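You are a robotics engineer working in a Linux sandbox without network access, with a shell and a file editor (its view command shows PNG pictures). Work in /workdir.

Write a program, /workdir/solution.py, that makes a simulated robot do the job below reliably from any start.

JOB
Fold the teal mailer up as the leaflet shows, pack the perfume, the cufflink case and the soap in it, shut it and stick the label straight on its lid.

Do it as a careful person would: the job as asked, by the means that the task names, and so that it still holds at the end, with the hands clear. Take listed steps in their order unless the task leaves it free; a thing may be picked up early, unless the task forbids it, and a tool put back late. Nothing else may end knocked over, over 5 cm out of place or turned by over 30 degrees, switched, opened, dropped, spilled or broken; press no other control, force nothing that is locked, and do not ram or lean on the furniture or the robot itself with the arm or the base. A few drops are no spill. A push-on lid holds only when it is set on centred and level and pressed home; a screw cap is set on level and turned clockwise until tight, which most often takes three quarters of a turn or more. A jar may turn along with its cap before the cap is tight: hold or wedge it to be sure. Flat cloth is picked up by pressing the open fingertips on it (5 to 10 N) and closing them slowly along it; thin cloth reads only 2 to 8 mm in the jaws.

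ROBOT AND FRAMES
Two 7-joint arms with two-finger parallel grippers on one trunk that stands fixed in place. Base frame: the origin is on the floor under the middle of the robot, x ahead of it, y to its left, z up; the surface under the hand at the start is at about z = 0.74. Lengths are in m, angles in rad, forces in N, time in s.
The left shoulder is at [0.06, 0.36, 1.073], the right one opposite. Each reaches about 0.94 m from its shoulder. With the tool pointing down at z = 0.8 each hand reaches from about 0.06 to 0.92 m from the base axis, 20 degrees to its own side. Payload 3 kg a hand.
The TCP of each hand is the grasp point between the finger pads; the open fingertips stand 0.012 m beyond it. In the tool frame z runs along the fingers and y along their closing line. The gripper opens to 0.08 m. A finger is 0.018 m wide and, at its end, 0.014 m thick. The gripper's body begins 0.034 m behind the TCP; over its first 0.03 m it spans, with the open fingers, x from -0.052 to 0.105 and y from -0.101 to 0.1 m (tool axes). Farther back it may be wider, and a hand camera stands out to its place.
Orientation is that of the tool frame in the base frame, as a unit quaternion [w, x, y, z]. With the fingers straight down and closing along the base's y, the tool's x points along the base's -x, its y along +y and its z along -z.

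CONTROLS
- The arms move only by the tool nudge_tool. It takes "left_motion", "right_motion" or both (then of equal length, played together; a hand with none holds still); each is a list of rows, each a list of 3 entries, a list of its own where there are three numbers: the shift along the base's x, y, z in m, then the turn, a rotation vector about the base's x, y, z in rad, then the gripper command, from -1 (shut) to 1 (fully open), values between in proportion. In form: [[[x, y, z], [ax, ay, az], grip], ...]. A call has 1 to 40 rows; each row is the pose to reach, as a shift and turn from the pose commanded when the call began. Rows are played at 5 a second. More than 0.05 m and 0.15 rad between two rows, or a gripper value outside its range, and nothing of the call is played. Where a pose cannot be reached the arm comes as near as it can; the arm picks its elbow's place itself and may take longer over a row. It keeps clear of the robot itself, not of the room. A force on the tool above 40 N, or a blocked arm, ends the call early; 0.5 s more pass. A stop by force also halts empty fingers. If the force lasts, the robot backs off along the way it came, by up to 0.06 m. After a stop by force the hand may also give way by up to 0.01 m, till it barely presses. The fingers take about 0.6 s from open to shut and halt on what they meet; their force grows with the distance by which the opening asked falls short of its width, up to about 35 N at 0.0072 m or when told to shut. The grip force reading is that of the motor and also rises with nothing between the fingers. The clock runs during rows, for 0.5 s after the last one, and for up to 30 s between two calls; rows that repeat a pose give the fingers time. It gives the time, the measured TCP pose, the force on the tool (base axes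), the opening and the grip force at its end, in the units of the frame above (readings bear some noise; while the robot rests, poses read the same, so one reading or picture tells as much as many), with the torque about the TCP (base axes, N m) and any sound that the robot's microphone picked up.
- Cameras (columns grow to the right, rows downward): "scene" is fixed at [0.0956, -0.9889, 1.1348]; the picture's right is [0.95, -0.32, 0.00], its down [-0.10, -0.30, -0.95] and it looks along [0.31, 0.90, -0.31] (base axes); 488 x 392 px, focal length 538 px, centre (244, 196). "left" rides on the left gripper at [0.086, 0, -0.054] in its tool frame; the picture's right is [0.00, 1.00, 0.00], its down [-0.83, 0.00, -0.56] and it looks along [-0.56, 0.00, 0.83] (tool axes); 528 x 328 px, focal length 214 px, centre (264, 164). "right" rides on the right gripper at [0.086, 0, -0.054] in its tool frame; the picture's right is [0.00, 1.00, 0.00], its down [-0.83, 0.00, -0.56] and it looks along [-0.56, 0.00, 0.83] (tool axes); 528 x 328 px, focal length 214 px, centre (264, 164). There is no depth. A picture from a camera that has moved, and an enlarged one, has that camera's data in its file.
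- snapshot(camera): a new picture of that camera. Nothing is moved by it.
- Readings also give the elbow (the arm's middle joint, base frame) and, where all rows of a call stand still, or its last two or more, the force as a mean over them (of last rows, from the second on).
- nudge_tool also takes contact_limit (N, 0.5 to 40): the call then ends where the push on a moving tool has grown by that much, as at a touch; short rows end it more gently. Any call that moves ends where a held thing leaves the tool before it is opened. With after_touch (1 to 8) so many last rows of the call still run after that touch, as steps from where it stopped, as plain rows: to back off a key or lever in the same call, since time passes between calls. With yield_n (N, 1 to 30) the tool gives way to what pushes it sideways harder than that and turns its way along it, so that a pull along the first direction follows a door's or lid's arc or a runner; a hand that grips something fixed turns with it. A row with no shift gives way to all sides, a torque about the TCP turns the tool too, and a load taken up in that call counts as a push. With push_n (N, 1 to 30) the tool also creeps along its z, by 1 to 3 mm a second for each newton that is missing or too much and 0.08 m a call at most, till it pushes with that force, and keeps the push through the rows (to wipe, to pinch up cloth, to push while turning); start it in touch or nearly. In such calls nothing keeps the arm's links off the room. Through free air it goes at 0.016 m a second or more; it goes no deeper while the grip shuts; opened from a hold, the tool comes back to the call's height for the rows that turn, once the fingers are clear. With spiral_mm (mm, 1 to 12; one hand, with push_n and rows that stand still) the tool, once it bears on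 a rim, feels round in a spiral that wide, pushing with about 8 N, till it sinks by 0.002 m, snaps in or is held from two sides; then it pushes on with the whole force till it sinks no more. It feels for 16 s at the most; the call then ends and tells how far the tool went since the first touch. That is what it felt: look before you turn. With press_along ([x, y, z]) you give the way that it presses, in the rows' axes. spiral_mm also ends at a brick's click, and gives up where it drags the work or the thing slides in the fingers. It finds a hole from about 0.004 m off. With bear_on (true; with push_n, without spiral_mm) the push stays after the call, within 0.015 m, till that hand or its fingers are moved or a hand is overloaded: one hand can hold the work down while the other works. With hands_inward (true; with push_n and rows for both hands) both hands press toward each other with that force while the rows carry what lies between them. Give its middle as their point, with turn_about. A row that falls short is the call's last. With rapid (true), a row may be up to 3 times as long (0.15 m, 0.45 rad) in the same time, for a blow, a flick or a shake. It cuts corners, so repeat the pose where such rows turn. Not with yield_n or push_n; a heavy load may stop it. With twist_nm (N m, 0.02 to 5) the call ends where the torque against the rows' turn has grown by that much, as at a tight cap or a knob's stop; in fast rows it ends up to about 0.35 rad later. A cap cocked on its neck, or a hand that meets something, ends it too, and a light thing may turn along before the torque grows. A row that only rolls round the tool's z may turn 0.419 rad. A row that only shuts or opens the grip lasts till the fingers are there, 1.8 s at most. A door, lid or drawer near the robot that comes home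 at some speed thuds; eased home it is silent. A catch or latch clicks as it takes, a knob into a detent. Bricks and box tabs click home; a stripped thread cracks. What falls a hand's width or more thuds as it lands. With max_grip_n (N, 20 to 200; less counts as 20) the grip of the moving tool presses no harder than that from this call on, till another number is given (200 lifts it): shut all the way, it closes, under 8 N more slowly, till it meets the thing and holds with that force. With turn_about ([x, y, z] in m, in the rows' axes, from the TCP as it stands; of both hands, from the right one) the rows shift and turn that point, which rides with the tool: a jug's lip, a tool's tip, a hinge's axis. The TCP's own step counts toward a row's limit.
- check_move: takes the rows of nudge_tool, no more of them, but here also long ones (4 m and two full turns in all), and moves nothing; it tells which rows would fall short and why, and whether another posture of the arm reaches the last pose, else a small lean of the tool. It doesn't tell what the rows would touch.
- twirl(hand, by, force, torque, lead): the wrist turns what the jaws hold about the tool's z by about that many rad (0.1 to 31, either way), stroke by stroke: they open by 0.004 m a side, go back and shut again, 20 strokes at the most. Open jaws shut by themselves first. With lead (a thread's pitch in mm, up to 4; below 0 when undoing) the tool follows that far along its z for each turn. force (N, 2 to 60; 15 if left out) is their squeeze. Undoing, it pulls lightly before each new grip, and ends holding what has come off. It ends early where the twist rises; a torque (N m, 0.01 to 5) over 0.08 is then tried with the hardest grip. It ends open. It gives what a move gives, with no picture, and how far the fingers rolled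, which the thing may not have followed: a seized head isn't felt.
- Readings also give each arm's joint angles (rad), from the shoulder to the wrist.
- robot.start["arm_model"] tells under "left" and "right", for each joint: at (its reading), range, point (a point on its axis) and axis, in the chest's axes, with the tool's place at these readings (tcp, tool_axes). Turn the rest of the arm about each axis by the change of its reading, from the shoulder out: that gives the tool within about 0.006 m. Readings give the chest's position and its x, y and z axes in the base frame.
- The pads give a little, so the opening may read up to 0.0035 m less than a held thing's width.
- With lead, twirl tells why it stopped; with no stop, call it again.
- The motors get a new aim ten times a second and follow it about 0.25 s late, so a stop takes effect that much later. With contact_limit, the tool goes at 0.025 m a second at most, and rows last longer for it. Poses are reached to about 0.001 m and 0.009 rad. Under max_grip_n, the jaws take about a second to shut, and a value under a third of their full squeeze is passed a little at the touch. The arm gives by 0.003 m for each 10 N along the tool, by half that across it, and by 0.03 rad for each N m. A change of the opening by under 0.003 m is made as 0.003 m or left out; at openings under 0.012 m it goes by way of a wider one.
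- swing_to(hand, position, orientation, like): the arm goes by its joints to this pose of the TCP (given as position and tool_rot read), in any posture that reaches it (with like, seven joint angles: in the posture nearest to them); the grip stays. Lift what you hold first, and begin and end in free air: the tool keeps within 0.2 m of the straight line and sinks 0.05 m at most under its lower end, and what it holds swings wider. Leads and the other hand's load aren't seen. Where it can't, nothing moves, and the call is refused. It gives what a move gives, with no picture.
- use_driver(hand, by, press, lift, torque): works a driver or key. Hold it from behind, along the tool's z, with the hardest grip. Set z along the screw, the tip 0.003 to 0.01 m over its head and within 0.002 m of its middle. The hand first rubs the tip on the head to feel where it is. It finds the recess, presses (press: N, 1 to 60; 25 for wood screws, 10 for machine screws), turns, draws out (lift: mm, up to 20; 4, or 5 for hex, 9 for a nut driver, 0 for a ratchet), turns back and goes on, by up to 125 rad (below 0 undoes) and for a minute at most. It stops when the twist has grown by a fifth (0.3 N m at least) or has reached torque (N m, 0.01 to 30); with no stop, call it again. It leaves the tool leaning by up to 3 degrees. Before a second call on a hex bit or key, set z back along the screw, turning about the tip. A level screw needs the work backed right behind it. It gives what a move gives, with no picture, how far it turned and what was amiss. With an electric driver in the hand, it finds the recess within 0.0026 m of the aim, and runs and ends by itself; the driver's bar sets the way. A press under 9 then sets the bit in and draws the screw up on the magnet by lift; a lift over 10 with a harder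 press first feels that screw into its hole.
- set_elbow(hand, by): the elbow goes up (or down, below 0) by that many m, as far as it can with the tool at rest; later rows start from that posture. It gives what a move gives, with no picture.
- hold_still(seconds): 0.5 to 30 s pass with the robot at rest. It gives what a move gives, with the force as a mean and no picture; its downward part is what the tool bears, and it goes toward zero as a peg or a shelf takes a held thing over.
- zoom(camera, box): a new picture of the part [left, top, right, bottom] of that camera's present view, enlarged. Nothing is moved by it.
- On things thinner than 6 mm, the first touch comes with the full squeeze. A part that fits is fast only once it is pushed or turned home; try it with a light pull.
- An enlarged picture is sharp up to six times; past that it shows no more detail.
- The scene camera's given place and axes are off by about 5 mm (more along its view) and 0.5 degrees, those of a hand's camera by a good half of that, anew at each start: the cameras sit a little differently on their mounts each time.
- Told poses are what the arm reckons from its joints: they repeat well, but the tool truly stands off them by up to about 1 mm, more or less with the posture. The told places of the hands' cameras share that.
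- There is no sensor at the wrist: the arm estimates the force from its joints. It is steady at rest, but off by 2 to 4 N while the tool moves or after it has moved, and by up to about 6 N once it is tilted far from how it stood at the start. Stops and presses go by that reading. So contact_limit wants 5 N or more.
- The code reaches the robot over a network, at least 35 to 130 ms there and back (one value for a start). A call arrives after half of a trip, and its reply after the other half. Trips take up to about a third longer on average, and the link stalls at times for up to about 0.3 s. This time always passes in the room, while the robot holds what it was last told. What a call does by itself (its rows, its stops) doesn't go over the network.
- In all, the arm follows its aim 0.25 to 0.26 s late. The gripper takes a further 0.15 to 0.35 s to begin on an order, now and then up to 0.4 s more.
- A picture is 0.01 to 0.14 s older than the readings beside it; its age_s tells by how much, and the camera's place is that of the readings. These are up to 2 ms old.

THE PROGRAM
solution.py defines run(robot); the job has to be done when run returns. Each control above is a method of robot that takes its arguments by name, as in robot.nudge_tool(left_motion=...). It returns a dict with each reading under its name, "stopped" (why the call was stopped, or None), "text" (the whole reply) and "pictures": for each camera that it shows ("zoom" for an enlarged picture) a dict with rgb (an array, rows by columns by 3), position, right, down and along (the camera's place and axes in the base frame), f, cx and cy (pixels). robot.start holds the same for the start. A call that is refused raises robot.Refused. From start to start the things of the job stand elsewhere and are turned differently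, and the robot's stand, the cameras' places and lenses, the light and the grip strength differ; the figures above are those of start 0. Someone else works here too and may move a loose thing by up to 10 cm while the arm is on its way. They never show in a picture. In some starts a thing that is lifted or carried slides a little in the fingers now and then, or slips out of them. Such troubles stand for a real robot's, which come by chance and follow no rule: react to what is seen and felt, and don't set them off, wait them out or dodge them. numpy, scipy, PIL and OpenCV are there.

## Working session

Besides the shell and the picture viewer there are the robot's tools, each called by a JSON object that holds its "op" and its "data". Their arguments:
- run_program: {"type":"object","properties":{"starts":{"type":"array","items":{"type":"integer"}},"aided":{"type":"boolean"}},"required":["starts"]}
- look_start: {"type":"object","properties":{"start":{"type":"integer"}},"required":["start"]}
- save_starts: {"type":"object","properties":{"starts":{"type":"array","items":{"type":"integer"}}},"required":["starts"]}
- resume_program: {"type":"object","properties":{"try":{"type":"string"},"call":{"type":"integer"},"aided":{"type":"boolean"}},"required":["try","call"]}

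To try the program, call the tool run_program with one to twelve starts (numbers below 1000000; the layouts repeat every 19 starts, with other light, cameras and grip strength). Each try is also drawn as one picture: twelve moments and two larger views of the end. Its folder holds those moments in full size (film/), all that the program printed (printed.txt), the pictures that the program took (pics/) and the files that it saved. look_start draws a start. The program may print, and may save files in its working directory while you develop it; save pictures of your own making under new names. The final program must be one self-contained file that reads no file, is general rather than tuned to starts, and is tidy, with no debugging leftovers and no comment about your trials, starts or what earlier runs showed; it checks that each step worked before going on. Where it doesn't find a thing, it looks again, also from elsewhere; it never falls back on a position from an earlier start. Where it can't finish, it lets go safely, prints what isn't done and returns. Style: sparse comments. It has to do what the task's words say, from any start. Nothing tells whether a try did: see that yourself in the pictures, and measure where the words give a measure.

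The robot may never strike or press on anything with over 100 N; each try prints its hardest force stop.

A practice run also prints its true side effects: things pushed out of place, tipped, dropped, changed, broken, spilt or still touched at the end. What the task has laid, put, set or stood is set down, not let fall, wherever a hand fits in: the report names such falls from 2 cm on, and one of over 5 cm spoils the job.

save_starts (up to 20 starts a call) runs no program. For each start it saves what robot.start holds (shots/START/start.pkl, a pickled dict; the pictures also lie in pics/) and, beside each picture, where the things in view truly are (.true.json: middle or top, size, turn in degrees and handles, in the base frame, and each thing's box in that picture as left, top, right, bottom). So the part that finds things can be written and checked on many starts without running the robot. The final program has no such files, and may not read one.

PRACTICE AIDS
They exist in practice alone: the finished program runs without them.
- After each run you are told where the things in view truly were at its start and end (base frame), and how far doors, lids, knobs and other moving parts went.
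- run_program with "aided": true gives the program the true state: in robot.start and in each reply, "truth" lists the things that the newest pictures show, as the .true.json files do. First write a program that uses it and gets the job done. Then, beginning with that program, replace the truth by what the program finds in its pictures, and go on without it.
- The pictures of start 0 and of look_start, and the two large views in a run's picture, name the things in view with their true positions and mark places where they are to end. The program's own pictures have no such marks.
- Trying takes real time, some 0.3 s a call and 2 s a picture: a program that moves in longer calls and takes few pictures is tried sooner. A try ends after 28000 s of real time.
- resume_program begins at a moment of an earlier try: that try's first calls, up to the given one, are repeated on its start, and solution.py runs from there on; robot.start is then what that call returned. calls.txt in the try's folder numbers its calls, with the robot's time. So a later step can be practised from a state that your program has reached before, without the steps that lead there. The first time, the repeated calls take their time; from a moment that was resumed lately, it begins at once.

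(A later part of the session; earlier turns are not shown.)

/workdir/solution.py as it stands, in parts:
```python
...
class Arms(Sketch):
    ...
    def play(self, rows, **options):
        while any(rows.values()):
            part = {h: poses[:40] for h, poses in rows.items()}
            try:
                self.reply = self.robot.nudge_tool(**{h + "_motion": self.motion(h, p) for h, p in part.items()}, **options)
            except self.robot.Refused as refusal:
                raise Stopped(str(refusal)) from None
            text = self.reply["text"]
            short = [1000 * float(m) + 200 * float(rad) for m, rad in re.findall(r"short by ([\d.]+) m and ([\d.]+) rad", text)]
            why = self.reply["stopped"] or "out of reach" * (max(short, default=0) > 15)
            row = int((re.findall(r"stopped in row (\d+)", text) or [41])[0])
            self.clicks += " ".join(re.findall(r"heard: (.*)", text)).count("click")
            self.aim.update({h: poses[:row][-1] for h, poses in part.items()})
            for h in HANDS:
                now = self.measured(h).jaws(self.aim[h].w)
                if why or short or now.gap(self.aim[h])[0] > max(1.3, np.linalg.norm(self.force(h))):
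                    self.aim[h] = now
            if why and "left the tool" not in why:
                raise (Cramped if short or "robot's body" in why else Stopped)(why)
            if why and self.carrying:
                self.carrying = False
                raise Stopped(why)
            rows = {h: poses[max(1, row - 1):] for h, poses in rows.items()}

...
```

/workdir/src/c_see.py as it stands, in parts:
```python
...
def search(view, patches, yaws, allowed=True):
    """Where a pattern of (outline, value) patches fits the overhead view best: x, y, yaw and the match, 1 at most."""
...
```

{"op": "run_program", "data": {"starts": [10,29,105,124,143,162,181,200], "aided": true}}

```text
start 10: the program ran to its end; ended at 1461 s after 314 calls; force stops 0; side effects: none; picture: runs/107_start10/film.png
truly, at the start (base frame, m): teal mailer middle [0.519, -0.127, 0.741], turned -106.0 degrees; perfume middle [0.67, 0.195, 0.751], turned -120.0 degrees; teal mailer inside top [0.523, -0.128, 0.743], turned -106.0 degrees; cufflink case middle [0.512, 0.173, 0.75], turned -55.0 degrees; soap middle [0.465, 0.291, 0.749], turned -179.0 degrees; label middle [0.64, -0.405, 0.815], turned -120.0 degrees; teal mailer right lid wing middle [0.661, -0.275, 0.741], turned to 0.0 degrees (shut 90.0, open 0.0); teal mailer right back ear middle [0.572, -0.261, 0.741], turned to 0.0 degrees (shut 90.0, open 0.0); teal mailer lid middle [0.689, -0.176, 0.741], turned to -0.0 degrees (shut 90.0, open 0.0); teal mailer back wall middle [0.605, -0.152, 0.741], turned to -0.0 degrees (shut 90.0, open 0.0); teal mailer tuck flap middle [0.77, -0.2, 0.741], turned to -0.0 degrees (shut 90.0, open 0.0); teal mailer right outer wall middle [0.485, -0.243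, 0.741], turned to -0.0 degrees (shut 90.0, open 0.0); label feeder middle [0.676, -0.426, 0.777], turned -120.0 degrees; teal mailer right wall top middle [0.475, -0.276, 0.741], turned to 0.0 degrees (shut 90.0, open 0.0); teal mailer left lid wing middle [0.719, -0.079, 0.741], turned to 0.0 degrees (shut 90.0, open 0.0); teal mailer right inner wall middle [0.466, -0.308, 0.741], turned to 0.0 degrees (shut 90.0, open 0.0)
truly, at the end (base frame, m): teal mailer middle [0.494, -0.016, 0.742], turned -90.0 degrees; perfume middle [0.699, 0.331, 0.751], turned 180.0 degrees; teal mailer inside top [0.498, -0.016, 0.743], turned -90.0 degrees; cufflink case middle [0.581, 0.349, 0.75], turned -90.0 degrees; soap middle [0.461, 0.37, 0.749], turned 90.0 degrees; label middle [0.64, -0.405, 0.815], turned -120.0 degrees; teal mailer right wall top middle [0.494, -0.172, 0.742], turned to -0.0 degrees (shut 90.0, open 0.0); teal mailer right inner wall middle [0.494, -0.205, 0.742], turned to 0.0 degrees (shut 90.0, open 0.0); teal mailer left inner wall middle [0.495, 0.172, 0.742], turned to 0.1 degrees (shut 90.0, open 0.0); teal mailer left wall top middle [0.495, 0.139, 0.742], turned to -0.1 degrees (shut 90.0, open 0.0); teal mailer right outer wall middle [0.494, -0.138, 0.742], turned to -0.0 degrees (shut 90.0, open 0.0); teal mailer left outer wall middle [0.494, 0.105, 0.742], turned to 0.0 degrees (shut 90.0, open 0.0); teal mailer right front ear middle [0.406, -0.13, 0.742], turned to 0.0 degrees (shut 90.0, open 0.0); teal mailer left front ear middle [0.406, 0.097, 0.742], turned to 0.0 degrees (shut 90.0, open 0.0); teal mailer right back ear middle [0.574, -0.13, 0.762], turned to 0.0 degrees (shut 90.0, open 0.0); teal mailer left back ear middle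 [0.575, 0.097, 0.762], turned to -0.0 degrees (shut 90.0, open 0.0)
truly, parts that move: teal mailer right lid wing turns from 90 (shut) to 0 (open) degrees: 0 at the start, 0 to 0 on the way, -0 at the end; teal mailer right back ear turns from 90 (shut) to 0 (open) degrees: 0 at the start, 0 to 0.1 on the way, 0 at the end; teal mailer lid turns from 90 (shut) to 0 (open) degrees: -0 at the start, -0 to 0.6 on the way, 0.6 at the end; teal mailer back wall turns from 90 (shut) to 0 (open) degrees: -0 at the start, -0.1 to 101.1 on the way, 46.4 at the end; teal mailer tuck flap turns from 90 (shut) to 0 (open) degrees: -0 at the start, -0 to -0 on the way, 0 at the end; teal mailer right outer wall turns from 90 (shut) to 0 (open) degrees: -0 at the start, -0 to -0 on the way, -0 at the end; teal mailer right wall top turns from 90 (shut) to 0 (open) degrees: 0 at the start, -0.1 to 0.1 on the way, -0 at the end; teal mailer left lid wing turns from 90 (shut) to 0 (open) degrees: 0 at the start, -13.8 to 53 on the way, 7.7 at the end

start 29: the program ran to its end; ended at 1432 s after 317 calls; force stops 1, the hardest at 287 N; side effects: none; picture: runs/107_start29/film.png
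truly, at the start (base frame, m): teal mailer middle [0.519, -0.127, 0.741], turned -106.0 degrees; perfume middle [0.67, 0.195, 0.751], turned -120.0 degrees; teal mailer inside top [0.523, -0.128, 0.743], turned -106.0 degrees; cufflink case middle [0.512, 0.173, 0.75], turned -55.0 degrees; soap middle [0.465, 0.291, 0.749], turned -179.0 degrees; label middle [0.64, -0.405, 0.815], turned -120.0 degrees; teal mailer right back ear middle [0.572, -0.261, 0.741], turned to 0.0 degrees (shut 90.0, open 0.0); teal mailer right lid wing middle [0.661, -0.275, 0.741], turned to 0.0 degrees (shut 90.0, open 0.0); teal mailer back wall middle [0.605, -0.152, 0.741], turned to -0.0 degrees (shut 90.0, open 0.0); teal mailer right outer wall middle [0.485, -0.243, 0.741], turned to -0.0 degrees (shut 90.0, open 0.0); teal mailer right wall top middle [0.475, -0.276, 0.741], turned to 0.0 degrees (shut 90.0, open 0.0); teal mailer lid middle [0.689, -0.176, 0.741], turned to -0.0 degrees (shut 90.0, open 0.0); teal mailer right inner wall middle [0.466, -0.308, 0.741], turned to 0.0 degrees (shut 90.0, open 0.0); label feeder middle [0.676, -0.426, 0.777], turned -120.0 degrees; teal mailer tuck flap middle [0.77, -0.2, 0.741], turned to -0.0 degrees (shut 90.0, open 0.0); teal mailer right front ear middle [0.402, -0.211, 0.741], turned to -0.0 degrees (shut 90.0, open 0.0)
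truly, at the end (base frame, m): teal mailer middle [0.455, -0.013, 0.742], turned -76.0 degrees; teal mailer inside top [0.459, -0.012, 0.743], turned -76.0 degrees; cufflink case middle [0.601, 0.346, 0.75], turned -90.0 degrees; soap middle [0.462, 0.39, 0.749], turned 90.0 degrees; label middle [0.64, -0.405, 0.815], turned -120.0 degrees; teal mailer left inner wall middle [0.411, 0.17, 0.742], turned to 0.0 degrees (shut 90.0, open 0.0); teal mailer left wall top middle [0.418, 0.138, 0.742], turned to -0.0 degrees (shut 90.0, open 0.0); teal mailer right front ear middle [0.396, -0.144, 0.742], turned to 0.0 degrees (shut 90.0, open 0.0); teal mailer left lid wing middle [0.577, 0.121, 0.819], turned to 8.2 degrees (shut 90.0, open 0.0); teal mailer left outer wall middle [0.426, 0.105, 0.742], turned to 0.0 degrees (shut 90.0, open 0.0); teal mailer left back ear middle [0.508, 0.116, 0.76], turned to -0.1 degrees (shut 90.0, open 0.0); teal mailer right wall top middle [0.491, -0.164, 0.742], turned to -0.1 degrees (shut 90.0, open 0.0); teal mailer right outer wall middle [0.483, -0.131, 0.742], turned to -0.1 degrees (shut 90.0, open 0.0); teal mailer right inner wall middle [0.499, -0.197, 0.741], turned to 0.2 degrees (shut 90.0, open 0.0); teal mailer left front ear middle [0.343, 0.077, 0.741], turned to -0.0 degrees (shut 90.0, open 0.0); teal mailer right back ear middle [0.561, -0.104, 0.76], turned to -0.0 degrees (shut 90.0, open 0.0)
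truly, parts that move: teal mailer right back ear turns from 90 (shut) to 0 (open) degrees: 0 at the start, 0 to 0.1 on the way, -0 at the end; teal mailer right lid wing turns from 90 (shut) to 0 (open) degrees: 0 at the start, 0 to 0 on the way, -0 at the end; teal mailer back wall turns from 90 (shut) to 0 (open) degrees: -0 at the start, -0 to 100.7 on the way, 45.7 at the end; teal mailer right outer wall turns from 90 (shut) to 0 (open) degrees: -0 at the start, -0.6 to 0.2 on the way, -0.1 at the end; teal mailer right wall top turns from 90 (shut) to 0 (open) degrees: 0 at the start, -0.8 to 0.1 on the way, -0.1 at the end; teal mailer lid turns from 90 (shut) to 0 (open) degrees: -0 at the start, -0 to 1.5 on the way, 1.5 at the end; teal mailer right inner wall turns from 90 (shut) to 0 (open) degrees: 0 at the start, -0.4 to 0.6 on the way, 0.2 at the end; teal mailer tuck flap turns from 90 (shut) to 0 (open) degrees: -0 at the start, -0 to -0 on the way, 0 at the end

start 105: the program ran to its end; ended at 1426 s after 315 calls; force stops 3, the hardest at 463 N; side effects: none; picture: runs/107_start105/film.png
truly, at the start (base frame, m): teal mailer middle [0.519, -0.127, 0.741], turned -106.0 degrees; perfume middle [0.67, 0.195, 0.751], turned -120.0 degrees; teal mailer inside top [0.523, -0.128, 0.743], turned -106.0 degrees; cufflink case middle [0.512, 0.173, 0.75], turned -55.0 degrees; soap middle [0.465, 0.291, 0.749], turned -179.0 degrees; label middle [0.64, -0.405, 0.815], turned -120.0 degrees; teal mailer back wall middle [0.605, -0.152, 0.741], turned to -0.0 degrees (shut 90.0, open 0.0); teal mailer right back ear middle [0.572, -0.261, 0.741], turned to 0.0 degrees (shut 90.0, open 0.0); teal mailer right outer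 wall middle [0.485, -0.243, 0.741], turned to -0.0 degrees (shut 90.0, open 0.0); teal mailer right wall top middle [0.475, -0.276, 0.741], turned to 0.0 degrees (shut 90.0, open 0.0); teal mailer right lid wing middle [0.661, -0.275, 0.741], turned to 0.0 degrees (shut 90.0, open 0.0); teal mailer lid middle [0.689, -0.176, 0.741], turned to -0.0 degrees (shut 90.0, open 0.0); teal mailer left inner wall middle [0.571, 0.054, 0.741], turned to 0.0 degrees (shut 90.0, open 0.0); teal mailer right inner wall middle [0.466, -0.308, 0.741], turned to 0.0 degrees (shut 90.0, open 0.0); teal mailer front wall middle [0.433, -0.102, 0.741], turned to 0.0 degrees (shut 90.0, open 0.0); teal mailer right front ear middle [0.402, -0.211, 0.741], turned to -0.0 degrees (shut 90.0, open 0.0)
truly, at the end (base frame, m): teal mailer middle [0.484, 0.014, 0.742], turned -87.0 degrees; perfume middle [0.721, 0.326, 0.751], turned -180.0 degrees; teal mailer inside top [0.488, 0.014, 0.743], turned -87.0 degrees; cufflink case middle [0.601, 0.345, 0.75], turned -90.0 degrees; soap middle [0.462, 0.387, 0.749], turned 90.0 degrees; label middle [0.64, -0.405, 0.815], turned -120.0 degrees; teal mailer left inner wall middle [0.475, 0.202, 0.742], turned to 0.0 degrees (shut 90.0, open 0.0); teal mailer left wall top middle [0.477, 0.169, 0.742], turned to -0.0 degrees (shut 90.0, open 0.0); teal mailer right wall top middle [0.491, -0.142, 0.742], turned to -0.0 degrees (shut 90.0, open 0.0); teal mailer right inner wall middle [0.493, -0.175, 0.742], turned to 0.0 degrees (shut 90.0, open 0.0); teal mailer left outer wall middle [0.478, 0.135, 0.742], turned to 0.0 degrees (shut 90.0, open 0.0); teal mailer right front ear middle [0.401, -0.104, 0.742], turned to 0.0 degrees (shut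 90.0, open 0.0); teal mailer right outer wall middle [0.49, -0.108, 0.742], turned to -0.0 degrees (shut 90.0, open 0.0); teal mailer left front ear middle [0.391, 0.123, 0.742], turned to 0.0 degrees (shut 90.0, open 0.0); teal mailer left back ear middle [0.56, 0.131, 0.761], turned to -0.1 degrees (shut 90.0, open 0.0); teal mailer left lid wing middle [0.627, 0.122, 0.821], turned to 8.3 degrees (shut 90.0, open 0.0)
truly, parts that move: teal mailer back wall turns from 90 (shut) to 0 (open) degrees: -0 at the start, -0 to 99.6 on the way, 45.1 at the end; teal mailer right back ear turns from 90 (shut) to 0 (open) degrees: 0 at the start, 0 to 0.1 on the way, -0 at the end; teal mailer right outer wall turns from 90 (shut) to 0 (open) degrees: -0 at the start, -0.2 to 0.1 on the way, -0 at the end; teal mailer right wall top turns from 90 (shut) to 0 (open) degrees: 0 at the start, -0.5 to 0.1 on the way, -0 at the end; teal mailer right lid wing turns from 90 (shut) to 0 (open) degrees: 0 at the start, 0 to 0 on the way, -0 at the end; teal mailer lid turns from 90 (shut) to 0 (open) degrees: -0 at the start, -0 to 2.1 on the way, 2.1 at the end; teal mailer left inner wall turns from 90 (shut) to 0 (open) degrees: 0 at the start, 0 to 0.8 on the way, 0 at the end; teal mailer right inner wall turns from 90 (shut) to 0 (open) degrees: 0 at the start, 0 to 0.4 on the way, 0 at the end

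start 124: the program ran to its end; ended at 1439 s after 315 calls; force stops 1, the hardest at 305 N; side effects: none; picture: runs/107_start124/film.png
truly, at the start (base frame, m): teal mailer middle [0.519, -0.127, 0.741], turned -106.0 degrees; perfume middle [0.67, 0.195, 0.751], turned -120.0 degrees; teal mailer inside top [0.523, -0.128, 0.743], turned -106.0 degrees; cufflink case middle [0.512, 0.173, 0.75], turned -55.0 degrees; soap middle [0.465, 0.291, 0.749], turned -179.0 degrees; label middle [0.64, -0.405, 0.815], turned -120.0 degrees; teal mailer right outer wall middle [0.485, -0.243, 0.741], turned to -0.0 degrees (shut 90.0, open 0.0); teal mailer right wall top middle [0.475, -0.276, 0.741], turned to 0.0 degrees (shut 90.0, open 0.0); teal mailer right back ear middle [0.572, -0.261, 0.741], turned to 0.0 degrees (shut 90.0, open 0.0); teal mailer right front ear middle [0.402, -0.211, 0.741], turned to -0.0 degrees (shut 90.0, open 0.0); teal mailer left inner wall middle [0.571, 0.054, 0.741], turned to 0.0 degrees (shut 90.0, open 0.0); teal mailer right inner wall middle [0.466, -0.308, 0.741], turned to 0.0 degrees (shut 90.0, open 0.0); teal mailer back wall middle [0.605, -0.152, 0.741], turned to -0.0 degrees (shut 90.0, open 0.0); teal mailer front wall middle [0.433, -0.102, 0.741], turned to 0.0 degrees (shut 90.0, open 0.0); teal mailer left wall top middle [0.562, 0.022, 0.741], turned to 0.0 degrees (shut 90.0, open 0.0); teal mailer right lid wing middle [0.661, -0.275, 0.741], turned to 0.0 degrees (shut 90.0, open 0.0)
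truly, at the end (base frame, m): teal mailer middle [0.489, -0.015, 0.742], turned -90.0 degrees; perfume middle [0.721, 0.326, 0.751], turned -180.0 degrees; teal mailer inside top [0.493, -0.015, 0.743], turned -90.0 degrees; cufflink case middle [0.601, 0.347, 0.75], turned -90.0 degrees; soap middle [0.461, 0.387, 0.749], turned 90.0 degrees; label middle [0.64, -0.405, 0.815], turned -120.0 degrees; teal mailer right inner wall middle [0.488, -0.203, 0.742], turned to 0.0 degrees (shut 90.0, open 0.0); teal mailer right wall top middle [0.488, -0.17, 0.742], turned to -0.0 degrees (shut 90.0, open 0.0); teal mailer left wall top middle [0.489, 0.141, 0.742], turned to -0.0 degrees (shut 90.0, open 0.0); teal mailer left inner wall middle [0.49, 0.174, 0.742], turned to 0.0 degrees (shut 90.0, open 0.0); teal mailer right outer wall middle [0.488, -0.136, 0.742], turned to 0.0 degrees (shut 90.0, open 0.0); teal mailer left outer wall middle [0.489, 0.107, 0.742], turned to 0.0 degrees (shut 90.0, open 0.0); teal mailer left front ear middle [0.401, 0.099, 0.742], turned to 0.0 degrees (shut 90.0, open 0.0); teal mailer right front ear middle [0.4, -0.128, 0.742], turned to 0.0 degrees (shut 90.0, open 0.0); teal mailer right back ear middle [0.569, -0.129, 0.761], turned to -0.0 degrees (shut 90.0, open 0.0); teal mailer left back ear middle [0.57, 0.099, 0.761], turned to -0.0 degrees (shut 90.0, open 0.0)
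truly, parts that move: teal mailer right outer wall turns from 90 (shut) to 0 (open) degrees: -0 at the start, -0.1 to 0.2 on the way, 0 at the end; teal mailer right wall top turns from 90 (shut) to 0 (open) degrees: 0 at the start, -0.6 to 0.1 on the way, -0 at the end; teal mailer right back ear turns from 90 (shut) to 0 (open) degrees: 0 at the start, 0 to 0 on the way, -0 at the end; teal mailer right front ear turns from 90 (shut) to 0 (open) degrees: -0 at the start, -0 to -0 on the way, 0 at the end; teal mailer left inner wall turns from 90 (shut) to 0 (open) degrees: 0 at the start, 0 to 0.8 on the way, 0 at the end; teal mailer right inner wall turns from 90 (shut) to 0 (open) degrees: 0 at the start, 0 to 0.6 on the way, 0 at the end; teal mailer back wall turns from 90 (shut) to 0 (open) degrees: -0 at the start, -0.1 to 101.3 on the way, 46 at the end; teal mailer front wall turns from 90 (shut) to 0 (open) degrees: 0 at the start, 0 to 0 on the way, -0 at the end

start 143: the program ran to its end; ended at 1445 s after 321 calls; force stops 6, the hardest at 302 N; side effects: none; picture: runs/107_start143/film.png
truly, at the start (base frame, m): teal mailer middle [0.519, -0.127, 0.741], turned -106.0 degrees; perfume middle [0.67, 0.195, 0.751], turned -120.0 degrees; teal mailer inside top [0.523, -0.128, 0.743], turned -106.0 degrees; cufflink case middle [0.512, 0.173, 0.75], turned -55.0 degrees; soap middle [0.465, 0.291, 0.749], turned -179.0 degrees; label middle [0.64, -0.405, 0.815], turned -120.0 degrees; teal mailer left inner wall middle [0.571, 0.054, 0.741], turned to 0.0 degrees (shut 90.0, open 0.0); teal mailer right outer wall middle [0.485, -0.243, 0.741], turned to -0.0 degrees (shut 90.0, open 0.0); teal mailer left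 wall top middle [0.562, 0.022, 0.741], turned to 0.0 degrees (shut 90.0, open 0.0); teal mailer right wall top middle [0.475, -0.276, 0.741], turned to 0.0 degrees (shut 90.0, open 0.0); teal mailer right front ear middle [0.402, -0.211, 0.741], turned to -0.0 degrees (shut 90.0, open 0.0); teal mailer right back ear middle [0.572, -0.261, 0.741], turned to 0.0 degrees (shut 90.0, open 0.0); teal mailer right inner wall middle [0.466, -0.308, 0.741], turned to 0.0 degrees (shut 90.0, open 0.0); teal mailer front wall middle [0.433, -0.102, 0.741], turned to 0.0 degrees (shut 90.0, open 0.0); teal mailer back wall middle [0.605, -0.152, 0.741], turned to -0.0 degrees (shut 90.0, open 0.0); teal mailer left outer wall middle [0.553, -0.01, 0.741], turned to -0.0 degrees (shut 90.0, open 0.0)
truly, at the end (base frame, m): teal mailer middle [0.474, -0.017, 0.742], turned -93.0 degrees; perfume middle [0.721, 0.326, 0.751], turned -180.0 degrees; teal mailer inside top [0.478, -0.017, 0.743], turned -93.0 degrees; cufflink case middle [0.601, 0.346, 0.75], turned -90.0 degrees; soap middle [0.461, 0.387, 0.749], turned 90.0 degrees; label middle [0.64, -0.405, 0.815], turned -120.0 degrees; teal mailer right inner wall middle [0.466, -0.206, 0.742], turned to 0.0 degrees (shut 90.0, open 0.0); teal mailer right wall top middle [0.467, -0.172, 0.742], turned to -0.0 degrees (shut 90.0, open 0.0); teal mailer left wall top middle [0.481, 0.138, 0.742], turned to -0.0 degrees (shut 90.0, open 0.0); teal mailer left inner wall middle [0.482, 0.171, 0.742], turned to 0.1 degrees (shut 90.0, open 0.0); teal mailer right outer wall middle [0.469, -0.139, 0.742], turned to 0.0 degrees (shut 90.0, open 0.0); teal mailer left front ear middle [0.391, 0.1, 0.741], turned to 0.0 degrees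 (shut 90.0, open 0.0); teal mailer left outer wall middle [0.479, 0.104, 0.742], turned to -0.0 degrees (shut 90.0, open 0.0); teal mailer right front ear middle [0.381, -0.127, 0.741], turned to 0.0 degrees (shut 90.0, open 0.0); teal mailer right back ear middle [0.551, -0.134, 0.76], turned to -0.2 degrees (shut 90.0, open 0.0); teal mailer left back ear middle [0.561, 0.093, 0.76], turned to -0.3 degrees (shut 90.0, open 0.0)
truly, parts that move: teal mailer left inner wall turns from 90 (shut) to 0 (open) degrees: 0 at the start, 0 to 0.8 on the way, 0.1 at the end; teal mailer right outer wall turns from 90 (shut) to 0 (open) degrees: -0 at the start, -0.1 to 0.1 on the way, 0 at the end; teal mailer left wall top turns from 90 (shut) to 0 (open) degrees: 0 at the start, -0.9 to 0 on the way, -0 at the end; teal mailer right wall top turns from 90 (shut) to 0 (open) degrees: 0 at the start, -1.1 to 0.1 on the way, -0 at the end; teal mailer right front ear turns from 90 (shut) to 0 (open) degrees: -0 at the start, -0.1 to -0 on the way, 0 at the end; teal mailer right back ear turns from 90 (shut) to 0 (open) degrees: 0 at the start, -0.2 to 0.1 on the way, -0.2 at the end; teal mailer right inner wall turns from 90 (shut) to 0 (open) degrees: 0 at the start, 0 to 1 on the way, 0 at the end; teal mailer front wall turns from 90 (shut) to 0 (open) degrees: 0 at the start, -0.2 to 0 on the way, -0.2 at the end

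start 162: the program ran to its end; ended at 1483 s after 328 calls; force stops 0; side effects: none; picture: runs/107_start162/film.png
truly, at the start (base frame, m): teal mailer middle [0.519, -0.127, 0.741], turned -106.0 degrees; perfume middle [0.67, 0.195, 0.751], turned -120.0 degrees; teal mailer inside top [0.523, -0.128, 0.743], turned -106.0 degrees; cufflink case middle [0.512, 0.173, 0.75], turned -55.0 degrees; soap middle [0.465, 0.291, 0.749], turned -179.0 degrees; label middle [0.64, -0.405, 0.815], turned -120.0 degrees; teal mailer right back ear middle [0.572, -0.261, 0.741], turned to 0.0 degrees (shut 90.0, open 0.0); teal mailer back wall middle [0.605, -0.152, 0.741], turned to -0.0 degrees (shut 90.0, open 0.0); teal mailer right outer wall middle [0.485, -0.243, 0.741], turned to -0.0 degrees (shut 90.0, open 0.0); teal mailer right lid wing middle [0.661, -0.275, 0.741], turned to 0.0 degrees (shut 90.0, open 0.0); teal mailer lid middle [0.689, -0.176, 0.741], turned to -0.0 degrees (shut 90.0, open 0.0); teal mailer right wall top middle [0.475, -0.276, 0.741], turned to 0.0 degrees (shut 90.0, open 0.0); teal mailer right inner wall middle [0.466, -0.308, 0.741], turned to 0.0 degrees (shut 90.0, open 0.0); teal mailer left back ear middle [0.635, -0.042, 0.741], turned to 0.0 degrees (shut 90.0, open 0.0); teal mailer right front ear middle [0.402, -0.211, 0.741], turned to -0.0 degrees (shut 90.0, open 0.0); teal mailer front wall middle [0.433, -0.102, 0.741], turned to 0.0 degrees (shut 90.0, open 0.0)
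truly, at the end (base frame, m): teal mailer middle [0.485, -0.025, 0.742], turned -91.0 degrees; perfume middle [0.701, 0.331, 0.751], turned -180.0 degrees; teal mailer inside top [0.489, -0.025, 0.743], turned -91.0 degrees; cufflink case middle [0.581, 0.349, 0.75], turned -90.0 degrees; soap middle [0.461, 0.371, 0.749], turned 90.0 degrees; label middle [0.64, -0.405, 0.815], turned -120.0 degrees; teal mailer right inner wall middle [0.483, -0.213, 0.742], turned to 0.0 degrees (shut 90.0, open 0.0); teal mailer right wall top middle [0.483, -0.18, 0.742], turned to -0.0 degrees (shut 90.0, open 0.0); teal mailer left wall top middle [0.486, 0.131, 0.742], turned to -0.0 degrees (shut 90.0, open 0.0); teal mailer left inner wall middle [0.487, 0.164, 0.742], turned to 0.0 degrees (shut 90.0, open 0.0); teal mailer left outer wall middle [0.486, 0.097, 0.742], turned to 0.0 degrees (shut 90.0, open 0.0); teal mailer right outer wall middle [0.484, -0.146, 0.742], turned to 0.0 degrees (shut 90.0, open 0.0); teal mailer left front ear middle [0.398, 0.09, 0.742], turned to 0.0 degrees (shut 90.0, open 0.0); teal mailer right front ear middle [0.396, -0.137, 0.742], turned to 0.0 degrees (shut 90.0, open 0.0); teal mailer right back ear middle [0.564, -0.139, 0.761], turned to 0.0 degrees (shut 90.0, open 0.0); teal mailer left back ear middle [0.566, 0.088, 0.761], turned to -0.0 degrees (shut 90.0, open 0.0)
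truly, parts that move: teal mailer right back ear turns from 90 (shut) to 0 (open) degrees: 0 at the start, 0 to 0.1 on the way, 0 at the end; teal mailer back wall turns from 90 (shut) to 0 (open) degrees: -0 at the start, -0.1 to 100 on the way, 45.6 at the end; teal mailer right outer wall turns from 90 (shut) to 0 (open) degrees: -0 at the start, -0 to 0.1 on the way, 0 at the end; teal mailer right lid wing turns from 90 (shut) to 0 (open) degrees: 0 at the start, 0 to 0 on the way, -0 at the end; teal mailer lid turns from 90 (shut) to 0 (open) degrees: -0 at the start, -0 to 1.6 on the way, 1.6 at the end; teal mailer right wall top turns from 90 (shut) to 0 (open) degrees: 0 at the start, -0.9 to 0.1 on the way, -0 at the end; teal mailer right inner wall turns from 90 (shut) to 0 (open) degrees: 0 at the start, 0 to 0.9 on the way, 0 at the end; teal mailer left back ear turns from 90 (shut) to 0 (open) degrees: 0 at the start, 0 to 0 on the way, -0 at the end

start 181: the program ran to its end; ended at 1438 s after 314 calls; force stops 1, the hardest at 446 N; side effects: none; picture: runs/107_start181/film.png
truly, at the start (base frame, m): teal mailer middle [0.519, -0.127, 0.741], turned -106.0 degrees; perfume middle [0.67, 0.195, 0.751], turned -120.0 degrees; teal mailer inside top [0.523, -0.128, 0.743], turned -106.0 degrees; cufflink case middle [0.512, 0.173, 0.75], turned -55.0 degrees; soap middle [0.465, 0.291, 0.749], turned -179.0 degrees; label middle [0.64, -0.405, 0.815], turned -120.0 degrees; teal mailer right back ear middle [0.572, -0.261, 0.741], turned to 0.0 degrees (shut 90.0, open 0.0); teal mailer right lid wing middle [0.661, -0.275, 0.741], turned to 0.0 degrees (shut 90.0, open 0.0); label feeder middle [0.676, -0.426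, 0.777], turned -120.0 degrees; teal mailer lid middle [0.689, -0.176, 0.741], turned to -0.0 degrees (shut 90.0, open 0.0); teal mailer back wall middle [0.605, -0.152, 0.741], turned to -0.0 degrees (shut 90.0, open 0.0); teal mailer right outer wall middle [0.485, -0.243, 0.741], turned to -0.0 degrees (shut 90.0, open 0.0); teal mailer right wall top middle [0.475, -0.276, 0.741], turned to 0.0 degrees (shut 90.0, open 0.0); teal mailer right inner wall middle [0.466, -0.308, 0.741], turned to 0.0 degrees (shut 90.0, open 0.0); teal mailer left inner wall middle [0.571, 0.054, 0.741], turned to 0.0 degrees (shut 90.0, open 0.0); teal mailer tuck flap middle [0.77, -0.2, 0.741], turned to -0.0 degrees (shut 90.0, open 0.0)
truly, at the end (base frame, m): teal mailer middle [0.493, 0.009, 0.742], turned -90.0 degrees; perfume middle [0.701, 0.33, 0.751], turned 180.0 degrees; teal mailer inside top [0.497, 0.009, 0.743], turned -90.0 degrees; cufflink case middle [0.581, 0.35, 0.75], turned -90.0 degrees; soap middle [0.461, 0.371, 0.749], turned 90.0 degrees; label middle [0.64, -0.405, 0.815], turned -120.0 degrees; teal mailer right inner wall middle [0.493, -0.179, 0.742], turned to 0.0 degrees (shut 90.0, open 0.0); teal mailer left wall top middle [0.494, 0.165, 0.742], turned to -0.0 degrees (shut 90.0, open 0.0); teal mailer right wall top middle [0.493, -0.146, 0.742], turned to -0.0 degrees (shut 90.0, open 0.0); teal mailer left inner wall middle [0.494, 0.198, 0.742], turned to 0.0 degrees (shut 90.0, open 0.0); teal mailer left outer wall middle [0.494, 0.131, 0.742], turned to 0.0 degrees (shut 90.0, open 0.0); teal mailer right outer wall middle [0.493, -0.112, 0.742], turned to 0.0 degrees (shut 90.0, open 0.0); teal mailer left front ear middle [0.405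, 0.123, 0.742], turned to 0.0 degrees (shut 90.0, open 0.0); teal mailer right front ear middle [0.405, -0.104, 0.742], turned to 0.0 degrees (shut 90.0, open 0.0); teal mailer left back ear middle [0.574, 0.123, 0.761], turned to -0.1 degrees (shut 90.0, open 0.0); teal mailer right back ear middle [0.574, -0.104, 0.761], turned to -0.1 degrees (shut 90.0, open 0.0)
truly, parts that move: teal mailer right back ear turns from 90 (shut) to 0 (open) degrees: 0 at the start, -0.1 to 0.1 on the way, -0.1 at the end; teal mailer right lid wing turns from 90 (shut) to 0 (open) degrees: 0 at the start, 0 to 0 on the way, -0 at the end; teal mailer lid turns from 90 (shut) to 0 (open) degrees: -0 at the start, -0.2 to 0.3 on the way, 0.3 at the end; teal mailer back wall turns from 90 (shut) to 0 (open) degrees: -0 at the start, -0.1 to 100.8 on the way, 45.7 at the end; teal mailer right outer wall turns from 90 (shut) to 0 (open) degrees: -0 at the start, -0 to 0.1 on the way, 0 at the end; teal mailer right wall top turns from 90 (shut) to 0 (open) degrees: 0 at the start, -0.6 to 0.2 on the way, -0 at the end; teal mailer right inner wall turns from 90 (shut) to 0 (open) degrees: 0 at the start, 0 to 0.5 on the way, 0 at the end; teal mailer left inner wall turns from 90 (shut) to 0 (open) degrees: 0 at the start, 0 to 0.5 on the way, 0 at the end

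start 200: the program ran to its end; ended at 1462 s after 332 calls; force stops 8, the hardest at 716 N; side effects: none; picture: runs/107_start200/film.png
truly, at the start (base frame, m): teal mailer middle [0.519, -0.127, 0.741], turned -106.0 degrees; perfume middle [0.67, 0.195, 0.751], turned -120.0 degrees; teal mailer inside top [0.523, -0.128, 0.743], turned -106.0 degrees; cufflink case middle [0.512, 0.173, 0.75], turned -55.0 degrees; soap middle [0.465, 0.291, 0.749], turned -179.0 degrees; label middle [0.64, -0.405, 0.815], turned -120.0 degrees; teal mailer right back ear middle [0.572, -0.261, 0.741], turned to 0.0 degrees (shut 90.0, open 0.0); teal mailer back wall middle [0.605, -0.152, 0.741], turned to -0.0 degrees (shut 90.0, open 0.0); teal mailer right outer wall middle [0.485, -0.243, 0.741], turned to -0.0 degrees (shut 90.0, open 0.0); teal mailer right wall top middle [0.475, -0.276, 0.741], turned to 0.0 degrees (shut 90.0, open 0.0); teal mailer right lid wing middle [0.661, -0.275, 0.741], turned to 0.0 degrees (shut 90.0, open 0.0); teal mailer right inner wall middle [0.466, -0.308, 0.741], turned to 0.0 degrees (shut 90.0, open 0.0); teal mailer lid middle [0.689, -0.176, 0.741], turned to -0.0 degrees (shut 90.0, open 0.0); teal mailer right front ear middle [0.402, -0.211, 0.741], turned to -0.0 degrees (shut 90.0, open 0.0); teal mailer front wall middle [0.433, -0.102, 0.741], turned to 0.0 degrees (shut 90.0, open 0.0); teal mailer left back ear middle [0.635, -0.042, 0.741], turned to 0.0 degrees (shut 90.0, open 0.0)
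truly, at the end (base frame, m): teal mailer middle [0.458, -0.004, 0.742], turned -88.0 degrees; perfume middle [0.701, 0.33, 0.751], turned 179.0 degrees; teal mailer inside top [0.462, -0.004, 0.743], turned -88.0 degrees; cufflink case middle [0.581, 0.349, 0.75], turned -90.0 degrees; soap middle [0.461, 0.37, 0.749], turned 90.0 degrees; label middle [0.64, -0.405, 0.815], turned -120.0 degrees; teal mailer left inner wall middle [0.452, 0.185, 0.742], turned to 0.0 degrees (shut 90.0, open 0.0); teal mailer left wall top middle [0.453, 0.151, 0.742], turned to -0.0 degrees (shut 90.0, open 0.0); teal mailer right wall top middle [0.462, -0.159, 0.742], turned to -0.0 degrees (shut 90.0, open 0.0); teal mailer right inner wall middle [0.463, -0.192, 0.742], turned to 0.0 degrees (shut 90.0, open 0.0); teal mailer right front ear middle [0.373, -0.12, 0.741], turned to -0.1 degrees (shut 90.0, open 0.0); teal mailer right outer wall middle [0.461, -0.125, 0.742], turned to 0.0 degrees (shut 90.0, open 0.0); teal mailer left outer wall middle [0.454, 0.118, 0.742], turned to 0.0 degrees (shut 90.0, open 0.0); teal mailer left front ear middle [0.366, 0.107, 0.741], turned to -0.2 degrees (shut 90.0, open 0.0); teal mailer left back ear middle [0.536, 0.112, 0.759], turned to -0.4 degrees (shut 90.0, open 0.0); teal mailer right back ear middle [0.543, -0.115, 0.759], turned to -0.3 degrees (shut 90.0, open 0.0)
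truly, parts that move: teal mailer right back ear turns from 90 (shut) to 0 (open) degrees: 0 at the start, -0.3 to 0 on the way, -0.3 at the end; teal mailer back wall turns from 90 (shut) to 0 (open) degrees: -0 at the start, -0 to 100.5 on the way, 45.6 at the end; teal mailer right outer wall turns from 90 (shut) to 0 (open) degrees: -0 at the start, -0 to 0.1 on the way, 0 at the end; teal mailer right wall top turns from 90 (shut) to 0 (open) degrees: 0 at the start, -1.2 to 0.1 on the way, -0 at the end; teal mailer right lid wing turns from 90 (shut) to 0 (open) degrees: 0 at the start, 0 to 0 on the way, -0 at the end; teal mailer right inner wall turns from 90 (shut) to 0 (open) degrees: 0 at the start, 0 to 1 on the way, 0 at the end; teal mailer lid turns from 90 (shut) to 0 (open) degrees: -0 at the start, -0 to 1.2 on the way, 1.2 at the end; teal mailer right front ear turns from 90 (shut) to 0 (open) degrees: -0 at the start, -0.1 to -0 on the way, -0.1 at the end
```

```bash
cd /workdir; cp dev/final_v2.py solution.py; grep -h "STOP\|setup" runs/107_*/x.txt | sed 's/stopped in //;s/: the force on the tool passed its limit at//;s/(the.*\[\(.*\)\] \[/\1 | /' | cut -c1-130; python3 - <<'E'
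import glob,collections,re
n=collections.Counter();s=collections.Counter();ny=collections.Counter()
for f in glob.glob('/workdir/runs/107_*/x.txt'):
    for l in open(f):
        w=l.split()
        if w[0]=='setup': continue
        k=(int(w[1]),int(w[2])//15*15);n[k]+=5 if w[0]=='ok' else 2.5;s[k]+=w[0]=='STOP'
for k in sorted(n): print(k,n[k],s[k])
E
```

```text
STOP -38 19 -91.6 row 1 (right hand) 463 N ( [410. 186. 758.] [ 395. -196.  760.]
STOP -38 19 -91.6 row 9 (left hand) 128 N (t [410. 186. 758.] [ 401. -198.  758.]
STOP -38 19 -91.6 row 40 (left hand) 133 N ( [412. 191. 758.] [ 402. -194.  758.]
STOP -38 15 -90.4 row 16 (left hand) 305 N ( [399. 188. 759.] [ 398. -197.  757.]
STOP -22 34 -91.7 row 26 (left hand) 301 N ( [425. 175. 758.] [ 416. -208.  757.]
STOP -22 34 -91.7 row 26 (left hand) 257 N ( [425. 179. 757.] [ 412. -205.  757.]
STOP -38 19 -91.0 row 8 (left hand) 302 N (t [409. 175. 758.] [ 402. -209.  758.]
STOP -38 19 -91.0 row 39 (right hand) 98 N ( [402. 179. 758.] [ 396. -205.  758.]
STOP -38 19 -91.0 row 31 (right hand) 129 N  [409. 176. 758.] [ 402. -208.  758.]
STOP -22 28 -88.8 row 34 (left hand) 124 N ( [407. 184. 758.] [ 416. -200.  757.]
STOP -38 13 -90.0 row 39 (right hand) 446 N  [398. 187. 758.] [ 395. -198.  760.]
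STOP -38 16 -91.1 row 40 (right hand) 716 N  [404. 183. 758.] [ 390. -202.  760.]
STOP -38 16 -91.1 row 29 (left hand) 304 N ( [398. 181. 759.] [ 394. -202.  758.]
STOP -38 16 -91.1 row 10 (left hand) 40 N (t [407. 182. 758.] [ 399. -201.  758.]
STOP -38 16 -91.1 row 39 (left hand) 40 N (t [406. 180. 758.] [ 400. -205.  758.]
STOP -38 16 -91.1 row 18 (left hand) 69 N (t [407. 185. 758.] [ 400. -199.  758.]
STOP -38 10 -91.2 row 34 (left hand) 40 N (t [398. 186. 757.] [ 390. -198.  757.]
STOP -38 10 -91.2 row 18 (left hand) 149 N ( [399. 186. 758.] [ 390. -198.  758.]
STOP -22 30 -87.6 row 32 (left hand) 125 N ( [409. 190. 759.] [ 427. -194.  758.]
STOP -22 37 -91.9 row 13 (left hand) 287 N ( [413. 182. 763.] [ 419. -203.  757.]
(-38, -30) 55 0
(-38, 0) 267.5 3
(-38, 15) 520.0 12
(-38, 30) 385 0
(-38, 45) 55 0
(-22, 0) 55 0
(-22, 15) 217.5 1
(-22, 30) 430.0 4
(-22, 45) 330 0
(-22, 60) 275 0
(0, 15) 55 0
(0, 30) 110 0
(0, 45) 495 0
(0, 60) 330 0
(0, 75) 330 0
(25, 30) 55 0
(25, 45) 55 0
(25, 60) 165 0
(25, 75) 495 0
(25, 90) 385 0
(25, 105) 165 0
```

```bash
cd /workdir; python3 - <<'E'
import glob,collections,re
n=collections.Counter();s=collections.Counter()
for f in glob.glob('/workdir/runs/107_*/x.txt'):
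    for l in open(f):
        w=l.split()
        if w[0]=='setup': continue
        k=((int(w[2])-int(w[1]))//6*6,int(w[1]));n[k]+=5 if w[0]=='ok' else 2.5;s[k]+=w[0]=='STOP'
for c in sorted({k[0] for k in n}): print('centre',c,*[f"y={y}: {s[c,y]}/{n[c,y]:.0f}".ljust(16) for y in (-38,-22,0,25)])
E
for d in runs/106_*; do python3 - $d <<'E'
import re,sys
L=open(sys.argv[1]+'/log.txt').read();e=float(re.search(r'room (\d+)',L)[1]);u=0;out=[];x=None
for l in L.split('\n'):
    m=re.match(r'#### unit (\d+)',l)
    if m: u=int(m[1])
    m=re.search(r'>(?:look|survey) (-?\d+),(-?\d+),(-?\d+)',l)
    if m: x=int(m[1])-e;yaw=m[3]
    if 'shove+6' in l: out.append(f's{x:.0f}({yaw})')
    if re.search(r'(lift_back\+11|fold_front\+5|fold_back\+7) ',l): out.append(f"{l.split()[2][:6]}={x:.0f}")
    if 'lock_side+14' in l: out.append(f'lock={x:.0f}')
print(int(sys.argv[1][-3:])%19,e,*out)
E
done
```

```text
centre 12 y=-38: 0/0       y=-22: 0/0       y=0: 0/0         y=25: 0/55      
centre 18 y=-38: 0/55      y=-22: 0/0       y=0: 0/55        y=25: 0/0       
centre 24 y=-38: 0/0       y=-22: 0/55      y=0: 0/0         y=25: 0/0       
centre 30 y=-38: 0/0       y=-22: 0/0       y=0: 0/0         y=25: 0/55      
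centre 36 y=-38: 0/55      y=-22: 0/0       y=0: 0/0         y=25: 0/0       
centre 42 y=-38: 0/0       y=-22: 0/55      y=0: 0/275       y=25: 0/165     
centre 48 y=-38: 4/265     y=-22: 2/325     y=0: 0/275       y=25: 0/55      
centre 54 y=-38: 11/248    y=-22: 3/212     y=0: 0/55        y=25: 0/440     
centre 60 y=-38: 0/220     y=-22: 0/55      y=0: 0/165       y=25: 0/55      
centre 66 y=-38: 0/55      y=-22: 0/275     y=0: 0/110       y=25: 0/110     
centre 72 y=-38: 0/275     y=-22: 0/55      y=0: 0/110       y=25: 0/165     
centre 78 y=-38: 0/55      y=-22: 0/55      y=0: 0/220       y=25: 0/55      
centre 84 y=-38: 0/0       y=-22: 0/165     y=0: 0/55        y=25: 0/110     
centre 90 y=-38: 0/55      y=-22: 0/55      y=0: 0/0         y=25: 0/55      
18 192.0 s157(-73) lift_b=166 s167(-92) fold_b=208 lock=269 lock=268
0 192.0 s227(7) s199(-29) s154(-64) lift_b=132 s132(-93) fold_b=179 lock=242 lock=288
1 244.0 s156(-82) lift_b=160 s173(-94) fold_b=221 lock=221 lock=223
2 196.0 s295(72) s280(29) s247(-5) s212(-45) s206(-76) lift_b=199 s201(-93) fold_b=264 lock=266 lock=266
3 296.0 s171(-85) s139(-83) lift_b=126 s128(-91) fold_b=168 lock=164 lock=163
4 296.0 s236(-21) s163(-57) s152(-85) lift_b=134 s136(-91) fold_b=159 lock=215 lock=154
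5 244.0 s159(25) s173(-10) s170(-47) s172(-78) lift_b=161 lift_b=162 fold_b=168 lock=252 lock=252
6 240.0 s193(-94) lift_b=179 fold_b=192 lock=266 lock=274
7 244.0 s238(-144) s174(-108) lift_b=154 fold_b=212 lock=272 lock=331
8 196.0 s168(-117) s134(-99) lift_b=133 s133(-91) fold_b=204 lock=275 lock=275
9 348.0 s173(-122) lift_b=89 s90(-89) fold_b=157 lock=157 lock=156
10 396.0 s123(-106) lift_b=51 s53(-90) s52(-87) s158(-82) fold_b=84 lock=115 lock=112
```

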